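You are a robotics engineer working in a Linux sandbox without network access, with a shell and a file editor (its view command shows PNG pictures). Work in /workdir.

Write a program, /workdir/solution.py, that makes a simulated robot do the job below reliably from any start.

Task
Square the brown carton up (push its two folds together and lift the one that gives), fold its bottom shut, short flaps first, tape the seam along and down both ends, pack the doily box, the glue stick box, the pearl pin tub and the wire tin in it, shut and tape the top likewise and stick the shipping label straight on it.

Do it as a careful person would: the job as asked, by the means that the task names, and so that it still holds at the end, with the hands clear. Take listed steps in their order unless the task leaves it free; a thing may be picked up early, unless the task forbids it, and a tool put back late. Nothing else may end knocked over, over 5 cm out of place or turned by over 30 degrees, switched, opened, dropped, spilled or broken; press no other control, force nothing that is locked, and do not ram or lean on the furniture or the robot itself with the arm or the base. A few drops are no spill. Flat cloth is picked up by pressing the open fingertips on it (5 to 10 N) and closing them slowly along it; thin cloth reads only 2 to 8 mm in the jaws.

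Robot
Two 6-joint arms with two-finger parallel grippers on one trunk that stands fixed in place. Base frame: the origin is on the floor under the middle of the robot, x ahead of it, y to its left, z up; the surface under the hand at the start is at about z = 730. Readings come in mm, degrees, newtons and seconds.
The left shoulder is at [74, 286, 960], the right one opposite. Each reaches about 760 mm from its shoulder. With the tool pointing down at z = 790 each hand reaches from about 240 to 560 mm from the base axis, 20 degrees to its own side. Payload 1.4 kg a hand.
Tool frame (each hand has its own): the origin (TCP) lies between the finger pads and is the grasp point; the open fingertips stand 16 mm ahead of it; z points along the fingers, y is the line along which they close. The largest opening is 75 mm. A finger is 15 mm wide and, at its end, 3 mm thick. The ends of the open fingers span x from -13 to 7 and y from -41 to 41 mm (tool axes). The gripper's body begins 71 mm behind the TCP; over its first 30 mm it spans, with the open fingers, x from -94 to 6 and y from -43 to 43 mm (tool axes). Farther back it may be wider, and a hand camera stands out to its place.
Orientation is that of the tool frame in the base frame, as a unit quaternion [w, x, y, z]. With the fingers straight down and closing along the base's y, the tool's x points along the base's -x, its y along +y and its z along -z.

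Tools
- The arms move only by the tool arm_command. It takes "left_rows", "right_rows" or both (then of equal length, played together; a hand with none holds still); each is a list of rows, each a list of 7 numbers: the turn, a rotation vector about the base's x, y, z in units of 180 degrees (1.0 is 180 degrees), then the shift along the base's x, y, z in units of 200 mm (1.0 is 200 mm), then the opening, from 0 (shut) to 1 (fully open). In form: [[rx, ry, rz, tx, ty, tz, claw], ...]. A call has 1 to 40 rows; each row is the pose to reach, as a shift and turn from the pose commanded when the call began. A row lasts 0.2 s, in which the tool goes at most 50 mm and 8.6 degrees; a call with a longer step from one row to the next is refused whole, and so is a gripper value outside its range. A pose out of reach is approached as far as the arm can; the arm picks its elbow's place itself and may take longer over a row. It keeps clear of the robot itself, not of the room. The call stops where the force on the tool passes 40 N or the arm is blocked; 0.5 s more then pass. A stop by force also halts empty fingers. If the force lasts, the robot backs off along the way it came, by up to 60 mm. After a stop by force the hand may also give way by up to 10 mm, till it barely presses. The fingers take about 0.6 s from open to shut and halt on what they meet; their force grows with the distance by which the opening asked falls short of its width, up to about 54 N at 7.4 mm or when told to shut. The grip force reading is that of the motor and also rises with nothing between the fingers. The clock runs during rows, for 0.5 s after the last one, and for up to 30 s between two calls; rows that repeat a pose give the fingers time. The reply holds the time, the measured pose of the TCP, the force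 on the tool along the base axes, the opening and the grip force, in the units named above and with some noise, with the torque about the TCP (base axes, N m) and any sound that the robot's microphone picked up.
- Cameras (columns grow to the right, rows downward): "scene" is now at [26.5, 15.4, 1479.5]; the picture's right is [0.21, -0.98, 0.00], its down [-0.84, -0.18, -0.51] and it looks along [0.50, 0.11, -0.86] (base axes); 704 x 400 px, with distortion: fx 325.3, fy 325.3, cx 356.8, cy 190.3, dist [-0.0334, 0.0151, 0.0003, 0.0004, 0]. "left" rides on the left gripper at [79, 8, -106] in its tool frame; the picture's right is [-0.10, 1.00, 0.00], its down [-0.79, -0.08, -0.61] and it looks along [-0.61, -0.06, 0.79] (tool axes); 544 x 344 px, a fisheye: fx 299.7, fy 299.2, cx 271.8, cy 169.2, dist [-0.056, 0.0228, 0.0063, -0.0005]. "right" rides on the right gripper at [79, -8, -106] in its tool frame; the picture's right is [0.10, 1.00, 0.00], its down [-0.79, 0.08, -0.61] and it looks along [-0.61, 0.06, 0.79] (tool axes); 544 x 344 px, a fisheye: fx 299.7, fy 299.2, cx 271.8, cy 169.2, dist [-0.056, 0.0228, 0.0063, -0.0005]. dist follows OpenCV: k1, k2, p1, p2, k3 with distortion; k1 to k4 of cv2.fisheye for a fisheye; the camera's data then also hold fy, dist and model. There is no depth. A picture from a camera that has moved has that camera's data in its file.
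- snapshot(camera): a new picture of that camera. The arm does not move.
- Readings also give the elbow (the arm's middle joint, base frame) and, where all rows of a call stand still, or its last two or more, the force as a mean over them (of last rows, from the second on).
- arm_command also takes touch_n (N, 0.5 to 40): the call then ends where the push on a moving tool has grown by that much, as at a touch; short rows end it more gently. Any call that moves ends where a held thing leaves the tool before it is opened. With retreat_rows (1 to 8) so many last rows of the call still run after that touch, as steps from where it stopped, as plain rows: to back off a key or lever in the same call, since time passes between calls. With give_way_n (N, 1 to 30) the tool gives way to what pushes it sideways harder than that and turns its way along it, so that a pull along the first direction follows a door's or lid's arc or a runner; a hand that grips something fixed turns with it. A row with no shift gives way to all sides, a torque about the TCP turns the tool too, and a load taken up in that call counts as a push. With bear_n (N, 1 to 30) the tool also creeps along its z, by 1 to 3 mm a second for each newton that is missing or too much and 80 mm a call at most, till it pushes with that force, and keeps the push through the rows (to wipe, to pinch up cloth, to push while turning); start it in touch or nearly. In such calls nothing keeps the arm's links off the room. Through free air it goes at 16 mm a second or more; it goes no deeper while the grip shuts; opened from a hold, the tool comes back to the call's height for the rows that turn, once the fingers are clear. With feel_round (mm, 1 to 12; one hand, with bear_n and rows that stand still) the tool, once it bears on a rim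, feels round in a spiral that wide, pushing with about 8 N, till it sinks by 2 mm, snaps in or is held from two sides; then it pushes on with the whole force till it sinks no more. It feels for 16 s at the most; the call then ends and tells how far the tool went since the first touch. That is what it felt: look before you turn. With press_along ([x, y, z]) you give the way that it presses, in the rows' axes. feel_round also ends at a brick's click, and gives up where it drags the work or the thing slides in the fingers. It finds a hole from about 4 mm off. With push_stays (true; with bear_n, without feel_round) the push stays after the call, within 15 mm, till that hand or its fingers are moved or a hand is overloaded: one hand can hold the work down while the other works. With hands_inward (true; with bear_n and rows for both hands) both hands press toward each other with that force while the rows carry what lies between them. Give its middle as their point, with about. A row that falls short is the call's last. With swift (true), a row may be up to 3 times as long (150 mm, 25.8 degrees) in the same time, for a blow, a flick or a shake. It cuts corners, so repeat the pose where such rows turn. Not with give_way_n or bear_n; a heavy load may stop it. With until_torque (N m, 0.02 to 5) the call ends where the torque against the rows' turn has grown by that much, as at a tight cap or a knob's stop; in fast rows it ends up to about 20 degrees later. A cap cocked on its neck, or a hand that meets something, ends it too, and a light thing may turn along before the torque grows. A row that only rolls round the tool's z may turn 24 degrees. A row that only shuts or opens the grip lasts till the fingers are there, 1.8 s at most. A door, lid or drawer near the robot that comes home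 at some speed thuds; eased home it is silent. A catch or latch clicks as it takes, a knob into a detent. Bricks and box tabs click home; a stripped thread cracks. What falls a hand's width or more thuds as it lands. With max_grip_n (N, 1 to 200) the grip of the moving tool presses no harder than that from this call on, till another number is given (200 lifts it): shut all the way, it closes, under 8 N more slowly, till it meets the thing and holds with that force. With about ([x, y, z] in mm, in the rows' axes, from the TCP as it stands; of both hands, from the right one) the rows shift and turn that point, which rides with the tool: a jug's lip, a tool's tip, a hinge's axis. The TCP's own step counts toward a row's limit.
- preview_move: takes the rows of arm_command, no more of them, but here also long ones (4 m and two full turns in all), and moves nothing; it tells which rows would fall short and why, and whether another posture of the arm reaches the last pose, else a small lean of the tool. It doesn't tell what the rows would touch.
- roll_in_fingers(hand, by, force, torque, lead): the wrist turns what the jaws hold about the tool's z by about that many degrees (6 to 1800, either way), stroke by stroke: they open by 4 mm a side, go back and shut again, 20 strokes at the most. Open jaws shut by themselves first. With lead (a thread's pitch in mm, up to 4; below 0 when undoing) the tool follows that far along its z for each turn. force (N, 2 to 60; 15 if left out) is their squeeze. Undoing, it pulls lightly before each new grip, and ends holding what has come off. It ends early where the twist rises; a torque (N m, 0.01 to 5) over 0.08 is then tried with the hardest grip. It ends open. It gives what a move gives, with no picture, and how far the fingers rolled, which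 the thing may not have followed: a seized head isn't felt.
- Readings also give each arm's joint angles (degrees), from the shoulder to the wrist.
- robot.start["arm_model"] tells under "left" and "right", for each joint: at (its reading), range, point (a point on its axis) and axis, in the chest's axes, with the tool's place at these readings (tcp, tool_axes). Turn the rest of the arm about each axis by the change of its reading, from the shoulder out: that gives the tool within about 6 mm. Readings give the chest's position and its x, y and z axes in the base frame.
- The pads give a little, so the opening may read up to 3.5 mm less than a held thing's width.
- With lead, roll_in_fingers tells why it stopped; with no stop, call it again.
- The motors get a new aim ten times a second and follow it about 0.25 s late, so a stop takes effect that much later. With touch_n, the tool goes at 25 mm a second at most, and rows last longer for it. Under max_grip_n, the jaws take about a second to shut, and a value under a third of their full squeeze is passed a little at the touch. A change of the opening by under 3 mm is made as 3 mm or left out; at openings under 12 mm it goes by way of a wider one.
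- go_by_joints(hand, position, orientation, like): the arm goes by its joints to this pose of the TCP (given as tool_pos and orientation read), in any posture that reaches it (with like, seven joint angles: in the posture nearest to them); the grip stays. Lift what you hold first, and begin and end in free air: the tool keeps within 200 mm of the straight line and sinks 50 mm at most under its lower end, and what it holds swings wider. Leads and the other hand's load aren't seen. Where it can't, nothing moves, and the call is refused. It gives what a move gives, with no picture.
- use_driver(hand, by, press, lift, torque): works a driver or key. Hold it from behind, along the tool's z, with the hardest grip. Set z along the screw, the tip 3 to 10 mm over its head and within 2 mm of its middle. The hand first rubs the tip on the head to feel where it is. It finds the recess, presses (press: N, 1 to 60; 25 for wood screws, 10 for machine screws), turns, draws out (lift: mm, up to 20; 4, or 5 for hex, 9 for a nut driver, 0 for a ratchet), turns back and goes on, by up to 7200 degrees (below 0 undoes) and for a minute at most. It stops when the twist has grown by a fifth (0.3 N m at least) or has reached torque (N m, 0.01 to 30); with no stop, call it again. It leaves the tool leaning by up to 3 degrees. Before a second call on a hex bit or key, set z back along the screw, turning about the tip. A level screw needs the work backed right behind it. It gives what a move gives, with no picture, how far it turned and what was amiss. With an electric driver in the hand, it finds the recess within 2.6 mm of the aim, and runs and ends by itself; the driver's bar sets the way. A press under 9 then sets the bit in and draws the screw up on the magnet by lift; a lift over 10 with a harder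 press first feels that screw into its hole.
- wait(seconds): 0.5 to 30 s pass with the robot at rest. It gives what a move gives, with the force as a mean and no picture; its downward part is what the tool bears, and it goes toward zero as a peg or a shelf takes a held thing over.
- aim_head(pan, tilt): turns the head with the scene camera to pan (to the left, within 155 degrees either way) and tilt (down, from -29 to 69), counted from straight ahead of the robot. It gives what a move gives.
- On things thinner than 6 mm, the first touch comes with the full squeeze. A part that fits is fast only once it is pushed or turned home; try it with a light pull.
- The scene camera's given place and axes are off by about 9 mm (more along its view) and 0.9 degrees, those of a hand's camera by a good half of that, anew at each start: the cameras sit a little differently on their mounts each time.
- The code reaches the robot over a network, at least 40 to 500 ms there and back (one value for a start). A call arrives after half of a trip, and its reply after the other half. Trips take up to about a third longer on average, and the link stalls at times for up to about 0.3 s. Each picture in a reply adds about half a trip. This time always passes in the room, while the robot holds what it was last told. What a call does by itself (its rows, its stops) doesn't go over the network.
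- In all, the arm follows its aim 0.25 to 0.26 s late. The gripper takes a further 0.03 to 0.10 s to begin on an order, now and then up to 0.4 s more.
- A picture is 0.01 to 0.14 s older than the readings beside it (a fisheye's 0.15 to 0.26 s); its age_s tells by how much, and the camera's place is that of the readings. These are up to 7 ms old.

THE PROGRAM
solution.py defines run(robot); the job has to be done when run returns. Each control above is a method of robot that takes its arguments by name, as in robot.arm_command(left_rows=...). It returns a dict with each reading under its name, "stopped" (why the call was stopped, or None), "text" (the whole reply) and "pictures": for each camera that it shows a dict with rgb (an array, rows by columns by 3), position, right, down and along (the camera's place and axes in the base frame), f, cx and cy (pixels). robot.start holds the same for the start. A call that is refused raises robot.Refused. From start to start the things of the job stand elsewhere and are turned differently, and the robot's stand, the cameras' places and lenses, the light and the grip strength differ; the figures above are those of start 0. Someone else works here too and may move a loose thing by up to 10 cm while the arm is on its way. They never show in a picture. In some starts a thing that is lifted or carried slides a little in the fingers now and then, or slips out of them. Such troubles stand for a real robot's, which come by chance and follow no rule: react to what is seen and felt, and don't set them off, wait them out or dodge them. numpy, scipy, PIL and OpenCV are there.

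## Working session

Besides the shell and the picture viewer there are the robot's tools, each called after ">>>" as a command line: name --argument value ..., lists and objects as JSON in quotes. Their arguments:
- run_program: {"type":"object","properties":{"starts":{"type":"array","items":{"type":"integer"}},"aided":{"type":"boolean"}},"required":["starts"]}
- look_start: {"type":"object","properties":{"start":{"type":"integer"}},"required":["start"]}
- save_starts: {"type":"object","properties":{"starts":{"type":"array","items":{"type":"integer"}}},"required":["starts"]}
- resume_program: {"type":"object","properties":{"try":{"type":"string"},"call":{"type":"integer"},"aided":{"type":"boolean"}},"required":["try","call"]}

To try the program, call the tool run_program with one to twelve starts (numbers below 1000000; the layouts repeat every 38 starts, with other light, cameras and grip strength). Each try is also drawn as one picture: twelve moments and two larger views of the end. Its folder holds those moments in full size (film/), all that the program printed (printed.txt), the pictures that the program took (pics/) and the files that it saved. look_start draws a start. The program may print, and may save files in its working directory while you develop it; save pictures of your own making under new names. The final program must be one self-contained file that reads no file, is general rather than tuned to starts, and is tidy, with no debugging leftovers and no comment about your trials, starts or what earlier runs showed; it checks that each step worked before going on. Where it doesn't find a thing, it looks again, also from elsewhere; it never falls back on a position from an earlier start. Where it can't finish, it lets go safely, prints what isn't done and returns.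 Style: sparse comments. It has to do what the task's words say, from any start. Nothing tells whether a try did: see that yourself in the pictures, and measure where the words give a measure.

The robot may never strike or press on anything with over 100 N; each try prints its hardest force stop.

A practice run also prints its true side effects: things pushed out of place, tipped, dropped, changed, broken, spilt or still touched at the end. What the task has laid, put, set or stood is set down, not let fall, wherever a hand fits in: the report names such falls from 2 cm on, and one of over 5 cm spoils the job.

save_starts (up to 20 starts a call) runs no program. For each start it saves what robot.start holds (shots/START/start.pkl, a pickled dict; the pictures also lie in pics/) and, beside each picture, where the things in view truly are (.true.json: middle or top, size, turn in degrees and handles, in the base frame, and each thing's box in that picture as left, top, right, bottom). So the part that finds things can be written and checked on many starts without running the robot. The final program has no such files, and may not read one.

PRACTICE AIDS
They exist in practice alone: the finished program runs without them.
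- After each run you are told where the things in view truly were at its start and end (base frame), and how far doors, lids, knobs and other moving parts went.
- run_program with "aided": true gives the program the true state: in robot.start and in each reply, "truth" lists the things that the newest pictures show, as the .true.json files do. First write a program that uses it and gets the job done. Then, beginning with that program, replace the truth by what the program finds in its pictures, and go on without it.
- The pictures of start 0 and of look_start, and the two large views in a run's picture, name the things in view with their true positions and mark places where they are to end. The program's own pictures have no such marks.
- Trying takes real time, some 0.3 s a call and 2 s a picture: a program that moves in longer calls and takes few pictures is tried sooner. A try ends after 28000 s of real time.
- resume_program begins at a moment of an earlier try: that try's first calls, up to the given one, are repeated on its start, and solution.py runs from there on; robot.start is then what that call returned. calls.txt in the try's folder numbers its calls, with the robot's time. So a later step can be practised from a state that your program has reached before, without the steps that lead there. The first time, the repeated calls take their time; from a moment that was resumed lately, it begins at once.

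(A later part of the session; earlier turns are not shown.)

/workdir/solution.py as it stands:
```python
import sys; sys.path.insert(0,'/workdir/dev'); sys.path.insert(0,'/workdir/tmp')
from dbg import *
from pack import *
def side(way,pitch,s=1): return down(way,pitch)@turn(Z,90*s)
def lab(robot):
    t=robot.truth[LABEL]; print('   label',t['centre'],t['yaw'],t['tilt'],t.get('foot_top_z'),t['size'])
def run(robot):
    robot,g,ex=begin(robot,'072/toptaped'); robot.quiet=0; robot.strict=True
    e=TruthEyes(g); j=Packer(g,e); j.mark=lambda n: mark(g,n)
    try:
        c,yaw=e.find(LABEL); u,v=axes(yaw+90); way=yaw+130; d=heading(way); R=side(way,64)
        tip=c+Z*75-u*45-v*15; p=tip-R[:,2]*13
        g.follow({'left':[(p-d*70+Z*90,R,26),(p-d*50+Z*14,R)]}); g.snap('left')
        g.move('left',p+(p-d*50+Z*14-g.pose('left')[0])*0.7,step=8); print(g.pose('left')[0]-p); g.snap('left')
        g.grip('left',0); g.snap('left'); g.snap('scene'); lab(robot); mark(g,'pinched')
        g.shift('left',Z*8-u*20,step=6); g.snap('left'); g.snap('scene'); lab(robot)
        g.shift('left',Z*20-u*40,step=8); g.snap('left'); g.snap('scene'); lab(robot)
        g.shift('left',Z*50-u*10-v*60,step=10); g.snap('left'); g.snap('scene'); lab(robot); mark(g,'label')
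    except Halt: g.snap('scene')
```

View /workdir/tmp/a.png

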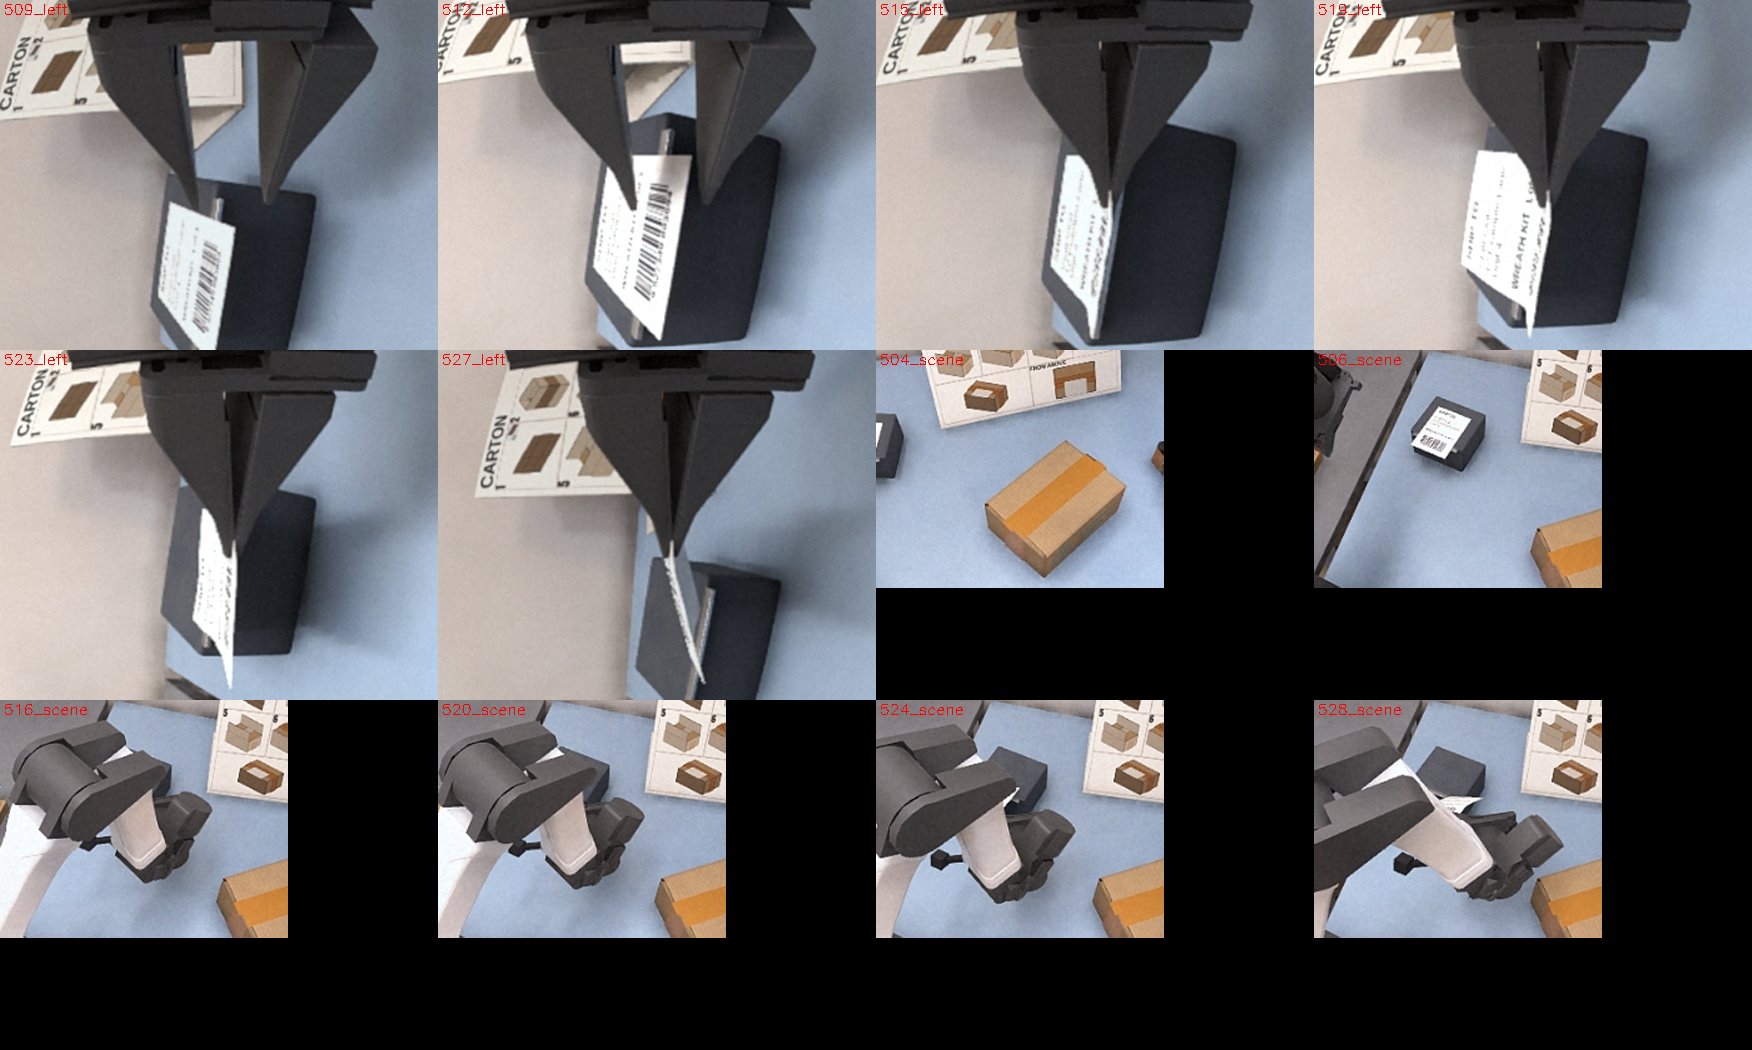

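```bash
cd /workdir && wc -l dev/*.py solution.py && cat dev/core.py dev/room.py
```

```text
  361 dev/core.py
  192 dev/dbg.py
   63 dev/eyes.py
   16 dev/hm.py
  331 dev/job.py
   23 dev/montage.py
   24 dev/overlay.py
   82 dev/pack.py
   71 dev/room.py
   15 dev/t_kin.py
    6 dev/t_views.py
   31 dev/truecam.py
  121 dev/vision.py
   19 solution.py
 1355 total
import math
import re
import numpy as np
import cv2
from scipy.spatial.transform import Rotation as Rot

TABLE = 730.0
X, Y, Z = np.eye(3)
HANDS = ('left', 'right')
STIFFNESS = np.array([270.0, 310, 270, 15.5, 12.2, 9.3])  # N m per radian
FLEX = np.array([0, 0.12, 0.05, 0.5, 0.75, 1.0])  # degrees per N m that the motors don't read
WORKPLACE = np.array([380.0, -50, TABLE])


def vec(*a):
    return np.array(a, float)


def unit(v):
    return np.asarray(v, float) / np.linalg.norm(v)


def cross(a, b):
    return vec(a[1] * b[2] - a[2] * b[1], a[2] * b[0] - a[0] * b[2], a[0] * b[1] - a[1] * b[0])


def turn(axis, deg):
    return spin(unit(axis) * deg)


def rotvec(R):
    return Rot.from_matrix(R).as_rotvec()


def angle(R):
    return math.degrees(np.linalg.norm(rotvec(R)))


def spin(degrees):
    return cv2.Rodrigues(np.radians(degrees))[0]


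def heading(deg):
    return vec(math.cos(math.radians(deg)), math.sin(math.radians(deg)), 0)


def bearing(v):
    return math.degrees(math.atan2(v[1], v[0]))


def wrap(deg, period=360.0):
    return (deg + period / 2) % period - period / 2


def frame(z, y):
    """Tool axes with the fingers along z, closing as nearly as possible along y."""
    z = unit(z)
    y = unit(y - z * np.dot(y, z))
    return np.column_stack([cross(y, z), y, z])


def down(yaw=0.0, pitch=0.0, roll=0.0):
    """Fingers down, swung forward by pitch and to the left by roll, the whole turned by yaw."""
    return turn(Z, yaw) @ turn(Y, -pitch) @ turn(X, roll) @ np.diag([-1.0, 1.0, -1.0])


class Kinematics:
    """Closed-form joint angles of one arm, with the lengths taken from the robot's arm model."""

    def __init__(self, model, chest):
        pt = np.array(model['point']) + chest
        ax = np.array(model['axis'])
        tool = np.array(model['tool_axes'])
        self.sign = np.sign(ax[0][2])
        self.base = vec(pt[0][0], pt[0][1], pt[1][2])
        self.lead = np.linalg.norm((pt[1] - self.base)[:2])
        self.upper = np.linalg.norm(pt[3] - pt[1])
        self.fore = np.linalg.norm(pt[4] - pt[3])
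        wrist = pt[6] + ax[6] * np.dot(pt[5] - pt[6], ax[6])
        self.link = np.linalg.norm(wrist - pt[4])
        self.wrist = tool @ (wrist - np.array(model['tcp']) - chest)
        used = [0, 1, 3, 4, 5, 6]
        self.range = np.array(model['range'])[used]
        self.zero = np.zeros(6)
        self.zero = np.array(model['at'])[used] - self.solve(np.array(model['tcp']) + chest, tool.T)[0]
        self.error = np.zeros(12)  # joint offsets, then shift and turn of the arm's base
        self.load = 0.0, np.zeros(3)  # weight in the hand, and its place in the tool's frame

    def solve(self, p, R):
        """Joint angles and the places of shoulder, elbow, wrist pitch and wrist yaw; None if out of reach."""
        w = p + R @ self.wrist
        e = unit((w - self.base) * [1, 1, 0])
        n = cross(Z, e)
        z = R[:, 2]
        d = unit(z - n * np.dot(z, n))
        j4 = w - self.link * d
        s = self.base + self.lead * e
        r, h = np.dot(j4 - s, e), j4[2] - s[2]
        span = math.hypot(r, h)
        if not abs(self.upper - self.fore) + 1 < span < self.upper + self.fore:
            return None, None
        up = math.atan2(h, r) + math.acos((self.upper ** 2 + span ** 2 - self.fore ** 2) / (2 * self.upper * span))
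        elbow = s + self.upper * (math.cos(up) * e + math.sin(up) * Z)
        fore = math.atan2(j4[2] - elbow[2], np.dot(j4 - elbow, e))
        dip = math.atan2(d[2], np.dot(d, e))
        a5 = cross(d, n)
        q = np.degrees([self.sign * math.atan2(e[1], e[0]), -up, up - fore, fore - dip,
                        -self.sign * math.asin(np.dot(z, n)),
                        -self.sign * math.atan2(np.dot(a5, R[:, 1]), np.dot(a5, R[:, 0]))])
        return wrap(q + self.zero), np.array([s, elbow, j4, w])

    def forward(self, q):
        """Tool pose at these joint angles, with each joint's axis and a point on it."""
        q = q - self.zero
        e = heading(self.sign * q[0])
        n = cross(Z, e)
        s = self.base + self.lead * e
        elbow = s + self.upper * turn(n, q[1]) @ e
        j4 = elbow + self.fore * turn(n, q[1] + q[2]) @ e
        d = turn(n, q[1] + q[2] + q[3]) @ e
        w = j4 + self.link * d
        a5 = cross(d, n)
        z = turn(a5, -self.sign * q[4]) @ d
        x = turn(z, self.sign * q[5]) @ a5
        R = np.column_stack([x, cross(z, x), z])
        axes = np.array([self.sign * Z, n, n, n, -self.sign * a5, self.sign * z])
        return w - R @ self.wrist, R, axes, np.array([self.base, s, elbow, j4, w, w])

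    def levers(self, q, at):
        """Motion of a point on the tool for each joint's turn (mm per radian)."""
        _, _, axes, points = self.forward(q)
        return np.cross(axes, at - points)

    def torque(self, q, weight, at):
        p, R = self.forward(q)[:2]
        return self.levers(q, p + R @ at) @ Z * -weight / 1000

    def droop(self, q):
        return FLEX * (self.torque(q, 8.0, vec(-25, 0, -95)) + self.torque(q, *self.load))

    def true(self, p, R, error=None):
        """Where the tool is when the motors read this pose."""
        error = self.error if error is None else error
        q = self.solve(p, R)[0]
        if q is not None:
            p, R = self.forward(q + self.droop(q) + error[:6])[:2]
        T = spin(error[9:])
        return WORKPLACE + T @ (p - WORKPLACE) + error[6:9], T @ R

    def read(self, p, R):
        """What the motors have to be told for the tool to come to this pose."""
        T = spin(self.error[9:]).T
        p, R = WORKPLACE + T @ (p - WORKPLACE - self.error[6:9]), T @ R
        q = self.solve(p, R)[0]
        if q is None:
            return p, R
        q = q - self.error[:6]
        return self.forward(q - self.droop(q) - np.degrees(self.torque(q, *self.load) / STIFFNESS))[:2]

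    def pressing(self, p, R, force, at=None):
        """The pose to command so that the soft joints push with this force while the tool is at (p, R)."""
        q = self.solve(p, R)[0]
        if q is None:
            return p, R
        torque = self.levers(q, p if at is None else at) @ force / 1000
        return self.forward(q + np.degrees(torque / STIFFNESS) + FLEX * torque)[:2]

    def margin(self, p, R):
        """Degrees left to the nearest joint stop (negative: not reachable)."""
        q = self.solve(*self.read(p, R))[0]
        if q is None:
            return -99.0
        return float(np.minimum(q - self.range[:, 0], self.range[:, 1] - q).min())


class Camera:
    """A picture with its lens and its pose (columns of R: right, down, along)."""

    def __init__(self, pic, name=None):
        self.name = name
        self.rgb = np.asarray(pic['rgb'])
        self.p = np.array(pic['position'], float)
        self.R = Rot.from_matrix(np.column_stack([pic['right'], pic['down'], pic['along']])).as_matrix()
        self.given = self.p, self.R
        self.K = np.array([[pic['f'], 0, pic['cx']], [0, pic.get('fy', pic['f']), pic['cy']], [0, 0, 1.0]])
        self.dist = np.array(pic.get('dist', np.zeros(5)), float)
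        self.fisheye = pic.get('model') == 'fisheye'

    def project(self, pts):
        pts = np.asarray(pts, float)
        c = (pts.reshape(-1, 3) - self.p) @ self.R
        k = self.dist
        if self.fisheye:
            r = np.hypot(c[:, 0], c[:, 1]) + 1e-9
            t = np.minimum(np.arctan2(r, c[:, 2]), 1.5)
            xy = c[:, :2] * (t * np.polyval([k[3], k[2], k[1], k[0], 1], t * t) / r)[:, None]
        else:
            x, y = (c[:, :2] / np.maximum(c[:, 2:], 1.0)).T
            s = x * x + y * y
            g = 1 + k[0] * s + k[1] * s * s + k[4] * s ** 3
            xy = np.column_stack([x * g + 2 * k[2] * x * y + k[3] * (s + 2 * x * x),
                                  y * g + k[2] * (s + 2 * y * y) + 2 * k[3] * x * y])
        return (xy * self.K.diagonal()[:2] + self.K[:2, 2]).reshape(pts.shape[:-1] + (2,))

    def rays(self, px):
        px = np.asarray(px, float)
        if self.fisheye:
            xy = (px.reshape(-1, 2) - self.K[:2, 2]) / self.K.diagonal()[:2]
            r = np.linalg.norm(xy, axis=1) + 1e-9
            t = r.copy()
            for _ in range(12):
                t = r / np.polyval([*self.dist[3::-1], 1], t * t)
            d = np.column_stack([xy * (np.sin(t) / r)[:, None], np.cos(t)])
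        else:
            xy = cv2.undistortPoints(px.reshape(-1, 1, 2), self.K, self.dist).reshape(-1, 2)
            d = np.column_stack([xy, np.ones(len(xy))])
            d /= np.linalg.norm(d, axis=1)[:, None]
        return (d @ self.R.T).reshape(px.shape[:-1] + (3,))

    def on_plane(self, px, z):
        d = self.rays(px)
        return self.p + d * ((z - self.p[2]) / d[..., 2])[..., None]


def blend(a, b, t):
    return a[0] + (b[0] - a[0]) * t, Rot.from_rotvec(rotvec(b[1] @ a[1].T) * t).as_matrix() @ a[1]


def nearest(path, pose):
    """The pose on a path that is closest to the given one."""
    poses = [blend(a, b, t) for a, b in zip(path, path[1:]) for t in np.linspace(0, 1, 21)]
    return min(poses, key=lambda q: np.sum((q[0] - pose[0]) ** 2) + angle(q[1] @ pose[1].T) ** 2)


class Rig:
    """Both arms, driven by absolute poses (p, R) with the opening in mm."""

    def __init__(self, robot):
        self.robot = robot
        self.state = robot.start
        chest = np.array(robot.start['chest position'])
        self.kin = {h: Kinematics(robot.start['arm_model'][h], chest) for h in HANDS}
        self.order = {h: self.reading(h) for h in HANDS}
        self.aim = {h: self.pose(h) for h in HANDS}
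        self.jaws = {h: 75.0 if self.opening(h) > 70 else self.opening(h) for h in HANDS}
        self.lens_error = {name: np.zeros(6) for name in ('scene', *HANDS)}
        self.mount = {}
        for h in HANDS:
            cam, (p, R) = Camera(robot.start['pictures'][h], h), self.reading(h)
            self.mount[h] = R.T @ (cam.p - p), R.T @ cam.R

    def reading(self, h):
        w, x, y, z = self.state[h + '_orientation']
        return np.array(self.state[h + '_tool_pos']), Rot.from_quat([x, y, z, w]).as_matrix()

    def pose(self, h):
        return self.kin[h].true(*self.reading(h))

    def opening(self, h):
        return self.state[h + '_opening']

    def force(self, h):
        return np.array(self.state.get(h + '_mean force', self.state[h + '_ft_force']))

    def snap(self, name):
        if name in HANDS:
            self.wait(0.5)
        cam = Camera(self.robot.snapshot(camera=name)['pictures'][name], name)
        cam.p, cam.R = self.viewpoint(cam, self.lens_error[name])
        return cam

    def viewpoint(self, cam, lens_error, arm_error=None):
        """Where a picture was truly taken from."""
        p, R = cam.given
        if cam.name in HANDS:
            at, turned = self.mount[cam.name]
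            p, R = self.kin[cam.name].true(p - R @ turned.T @ at, R @ turned.T, arm_error)
            p, R = p + R @ at, R @ turned
        return p + R @ lens_error[:3], R @ spin(lens_error[3:])

    def wait(self, seconds):
        self.state = self.robot.wait(seconds=seconds)

    def play(self, tracks, carrying=False, **options):
        """tracks: hand -> one (p, R, opening) a row. Returns why it ended early, or None."""
        count = len(next(iter(tracks.values())))
        first = stops = 0
        while first < count:
            rows, orders = {}, {}
            for h, track in tracks.items():
                p0, R0 = self.order[h]
                orders[h] = [(*self.kin[h].read(p, R), jaws) for p, R, jaws in track[first:first + 40]]
                if np.linalg.norm(orders[h][0][0] - p0) > 49 or angle(orders[h][0][1] @ R0.T) > 8.5:
                    orders[h][0] = (*blend((p0, R0), orders[h][0], 0.6), orders[h][0][2])
                rows[h + '_rows'] = [[*map(float, rotvec(R @ R0.T) / math.pi), *map(float, (p - p0) / 200),
                                      float(np.clip(jaws / 75, 0, 1))] for p, R, jaws in orders[h]]
            self.state = self.robot.arm_command(**rows, **options)
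            why = self.state['stopped']
            row = re.search(r'row (\d+)', why or '')
            played = min(int(row[1]), 40) if row else 40
            for h, track in tracks.items():
                done = [(*self.aim[h], self.jaws[h])] + track[first:first + played]
                told = [self.order[h]] + orders[h][:played]
                self.aim[h], self.jaws[h], self.order[h] = done[-1][:2], done[-1][2], told[-1][:2]
                if any(key.startswith(h + ' hand out of reach') for key in self.state):
                    self.aim[h], self.order[h] = self.pose(h), self.reading(h)
                    why = why or 'out of reach'
                elif why and 'now the measured one' in why and (h + ' hand' in why or len(tracks) == 1):
                    self.aim[h], self.order[h] = self.pose(h), self.reading(h)
                elif why:
                    self.aim[h], self.order[h] = nearest(done[-4:], self.pose(h)), nearest(told[-4:], self.reading(h))
            if why and 'held thing left' in why and not carrying and stops < 6:
                rest = {h: track[min(first + played, count) - 1:] for h, track in tracks.items()}
                lead = self.rows_to({h: track[:1] for h, track in rest.items()}, 20.0, 6.0)
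                tracks = {h: lead[h] + rest[h][1:] for h in rest}
                first, count, stops = 0, len(next(iter(tracks.values()))), stops + 1
            elif why:
                return why
            else:
                first += 40
        return None

    def rows_to(self, paths, step, spin):
        tracks = {h: [] for h in paths}
        last = {h: (*self.aim[h], self.jaws[h]) for h in paths}
        for points in zip(*paths.values()):
            goal = {h: (np.array(w[0], float), w[1], w[2] if len(w) > 2 else last[h][2]) for h, w in zip(paths, points)}
            n = max(max(np.linalg.norm(goal[h][0] - last[h][0]) / step, angle(goal[h][1] @ last[h][1].T) / spin)
                    for h in paths)
            n = max(1, math.ceil(n - 1e-6))
            for h in paths:
                tracks[h] += [(*blend(last[h], goal[h], k / n), last[h][2] + (goal[h][2] - last[h][2]) * k / n)
                              for k in range(1, n + 1)]
            last = goal
        return tracks

    def follow(self, paths, step=30.0, spin=7.0, **options):
        """paths: hand -> waypoints (p, R[, opening]); the hands pass their waypoints together."""
        return self.play(self.rows_to(paths, step, spin), **options)

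    def move(self, h, p=None, R=None, jaws=None, **options):
        goal = (self.aim[h][0] if p is None else p, self.aim[h][1] if R is None else R,
                self.jaws[h] if jaws is None else jaws)
        return self.follow({h: [goal]}, **options)

    def eased(self, h, p, R, margin=14):
        """The pose, with the fingers swung away from the shoulder as far as the joints need it."""
        kin = self.kin[h]
        axis = cross(p - kin.base, Z)
        return p, max((turn(axis, deg) @ R for deg in range(0, 46, 5)), key=lambda R: min(kin.margin(p, R), margin))

    def rise(self, h, height, aside=(0, 0, 0), **options):
        """Straight up at first, then eased."""
        p, R = self.aim[h]
        return self.follow({h: [(p + Z * min(height, 30), R), self.eased(h, p + Z * height + aside, R)]}, **options)

    def shift(self, h, by, **options):
        return self.move(h, self.aim[h][0] + by, **options)

    def grip(self, h, jaws, force=200):
        return self.play({h: [(*self.aim[h], jaws)] * 2}, max_grip_n=force)
from core import *

LENGTH, WIDTH, HEIGHT, FLAP, BOARD = 200.0, 140.0, 91.0, 70.5, 3.5
SHORT_HEIGHT, FLOOR = 84.0, 7.0
DOILIES, GLUE, TUB, TIN = 'doily box', 'glue stick box', 'pearl pin tub', 'wire tin'
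GUN, LABEL, FLAT, TUBE, CARTON = 'tape gun', 'shipping label', 'flat carton', 'lying carton', 'carton'
SIZE = {DOILIES: (105, 54, 32), GLUE: (108, 40, 22), TUB: (52, 52, 35), TIN: (51, 51, 26)}
ROUND = (TUB, TIN)

# Upright prisms in each thing's own frame: middle x and y, turn, length, width, corner radius, height.
SHAPE = {name: [(0, 0, 0, l, w, w / 2 * (name in ROUND), h)] for name, (l, w, h) in SIZE.items()}
SHAPE[GUN] = [(-89, -17, 0, 128, 34, 0, 46), (36.5, 10, 0, 105, 105, 52, 58), (110, -33, -30, 96, 40, 10, 56)]
SHAPE[LABEL] = [(0, 26, 0, 120, 118, 0, 75), (0, 0, 0, 76, 114, 0, 76)]
SHAPE[FLAT] = [(70, 0, 0, 347, 232, 0, 10)]
SHAPE[TUBE] = [(10, 0, 0, 230, 232, 0, 147)]
SHAPE[CARTON] = [(0, 0, 0, 207, 147, 0, 163)]


def axes(yaw):
    return heading(yaw), heading(yaw + 90)


def tilted(a, b, deg):
    return a * math.cos(math.radians(deg)) + b * math.sin(math.radians(deg))


def prisms(name, c, yaw):
    out = np.array(SHAPE[name], float)
    out[:, :2] = c[:2] + out[:, :2] @ turn(Z, yaw)[:2, :2].T
    out[:, 2] += yaw
    return out


def gaps(points, blocks):
    """Distance of each point from the nearest prism."""
    x, y = (points[..., None, :2] - blocks[:, :2]).T
    cos, sin = (f(np.radians(blocks[:, 2])) for f in (np.cos, np.sin))
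    a = np.abs(x.T * cos + y.T * sin) - blocks[:, 3] / 2 + blocks[:, 5]
    b = np.abs(y.T * cos - x.T * sin) - blocks[:, 4] / 2 + blocks[:, 5]
    aside = np.hypot(np.maximum(a, 0), np.maximum(b, 0)) + np.minimum(np.maximum(a, b), 0) - blocks[:, 5]
    return np.maximum(aside, points[..., 2:] - TABLE - blocks[:, 6]).min(-1)


def footprint(blocks, spacing=20):
    """Points on the table that cover the prisms."""
    out = []
    for x, y, yaw, length, width, radius, _ in blocks:
        a, b = np.meshgrid(*(np.linspace(-s / 2, s / 2, int(s / spacing) + 2) for s in (length, width)))
        u, v = axes(yaw)
        pts = vec(x, y, TABLE) + a.reshape(-1, 1) * u + b.reshape(-1, 1) * v
        out.append(pts[gaps(pts, np.array([[x, y, yaw, length, width, radius, 1]])) < 4])
    return np.vstack(out)


def hand_balls(jaws):
    """The hand as spheres (x, y, z, radius) in the tool's frame; the fingertips come first."""
    finger = ((5.5, 14.5, 1.5), (-6.5, 14.5, 1.5), (3, 0, 4), (-20, 0, 4), (0, -22, 7), (-38, -22, 7),
              (-4, -48, 11), (-45, -48, 11), (-84, -52, 11))
    balls = [(x, s * (jaws / 2 + r), z, r) for x, z, r in finger for s in (-1, 1)]
    balls += [(x, y, -71, 11) for x in (-84, -44, -4) for y in (-33, 0, 33)]
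    balls += [(79, 0, -119, 17), (40, 0, -117, 8)] + [(-44, 0, z, 34) for z in (-120, -165, -210)]
    return np.array(balls, float)


def clearance(p, R, jaws, blocks):
    """Room between the hand and the prisms, the robot's own stand and (but for the fingertips) the table."""
    balls = hand_balls(jaws)
    at = p + balls[:, :3] @ R.T
    room = np.minimum(gaps(at, blocks), np.maximum(at[:, 0] - 160, at[:, 2] - 862))
    room[8:] = np.minimum(room[8:], at[8:, 2] - TABLE)
    return float((room - balls[:, 3]).min())
```

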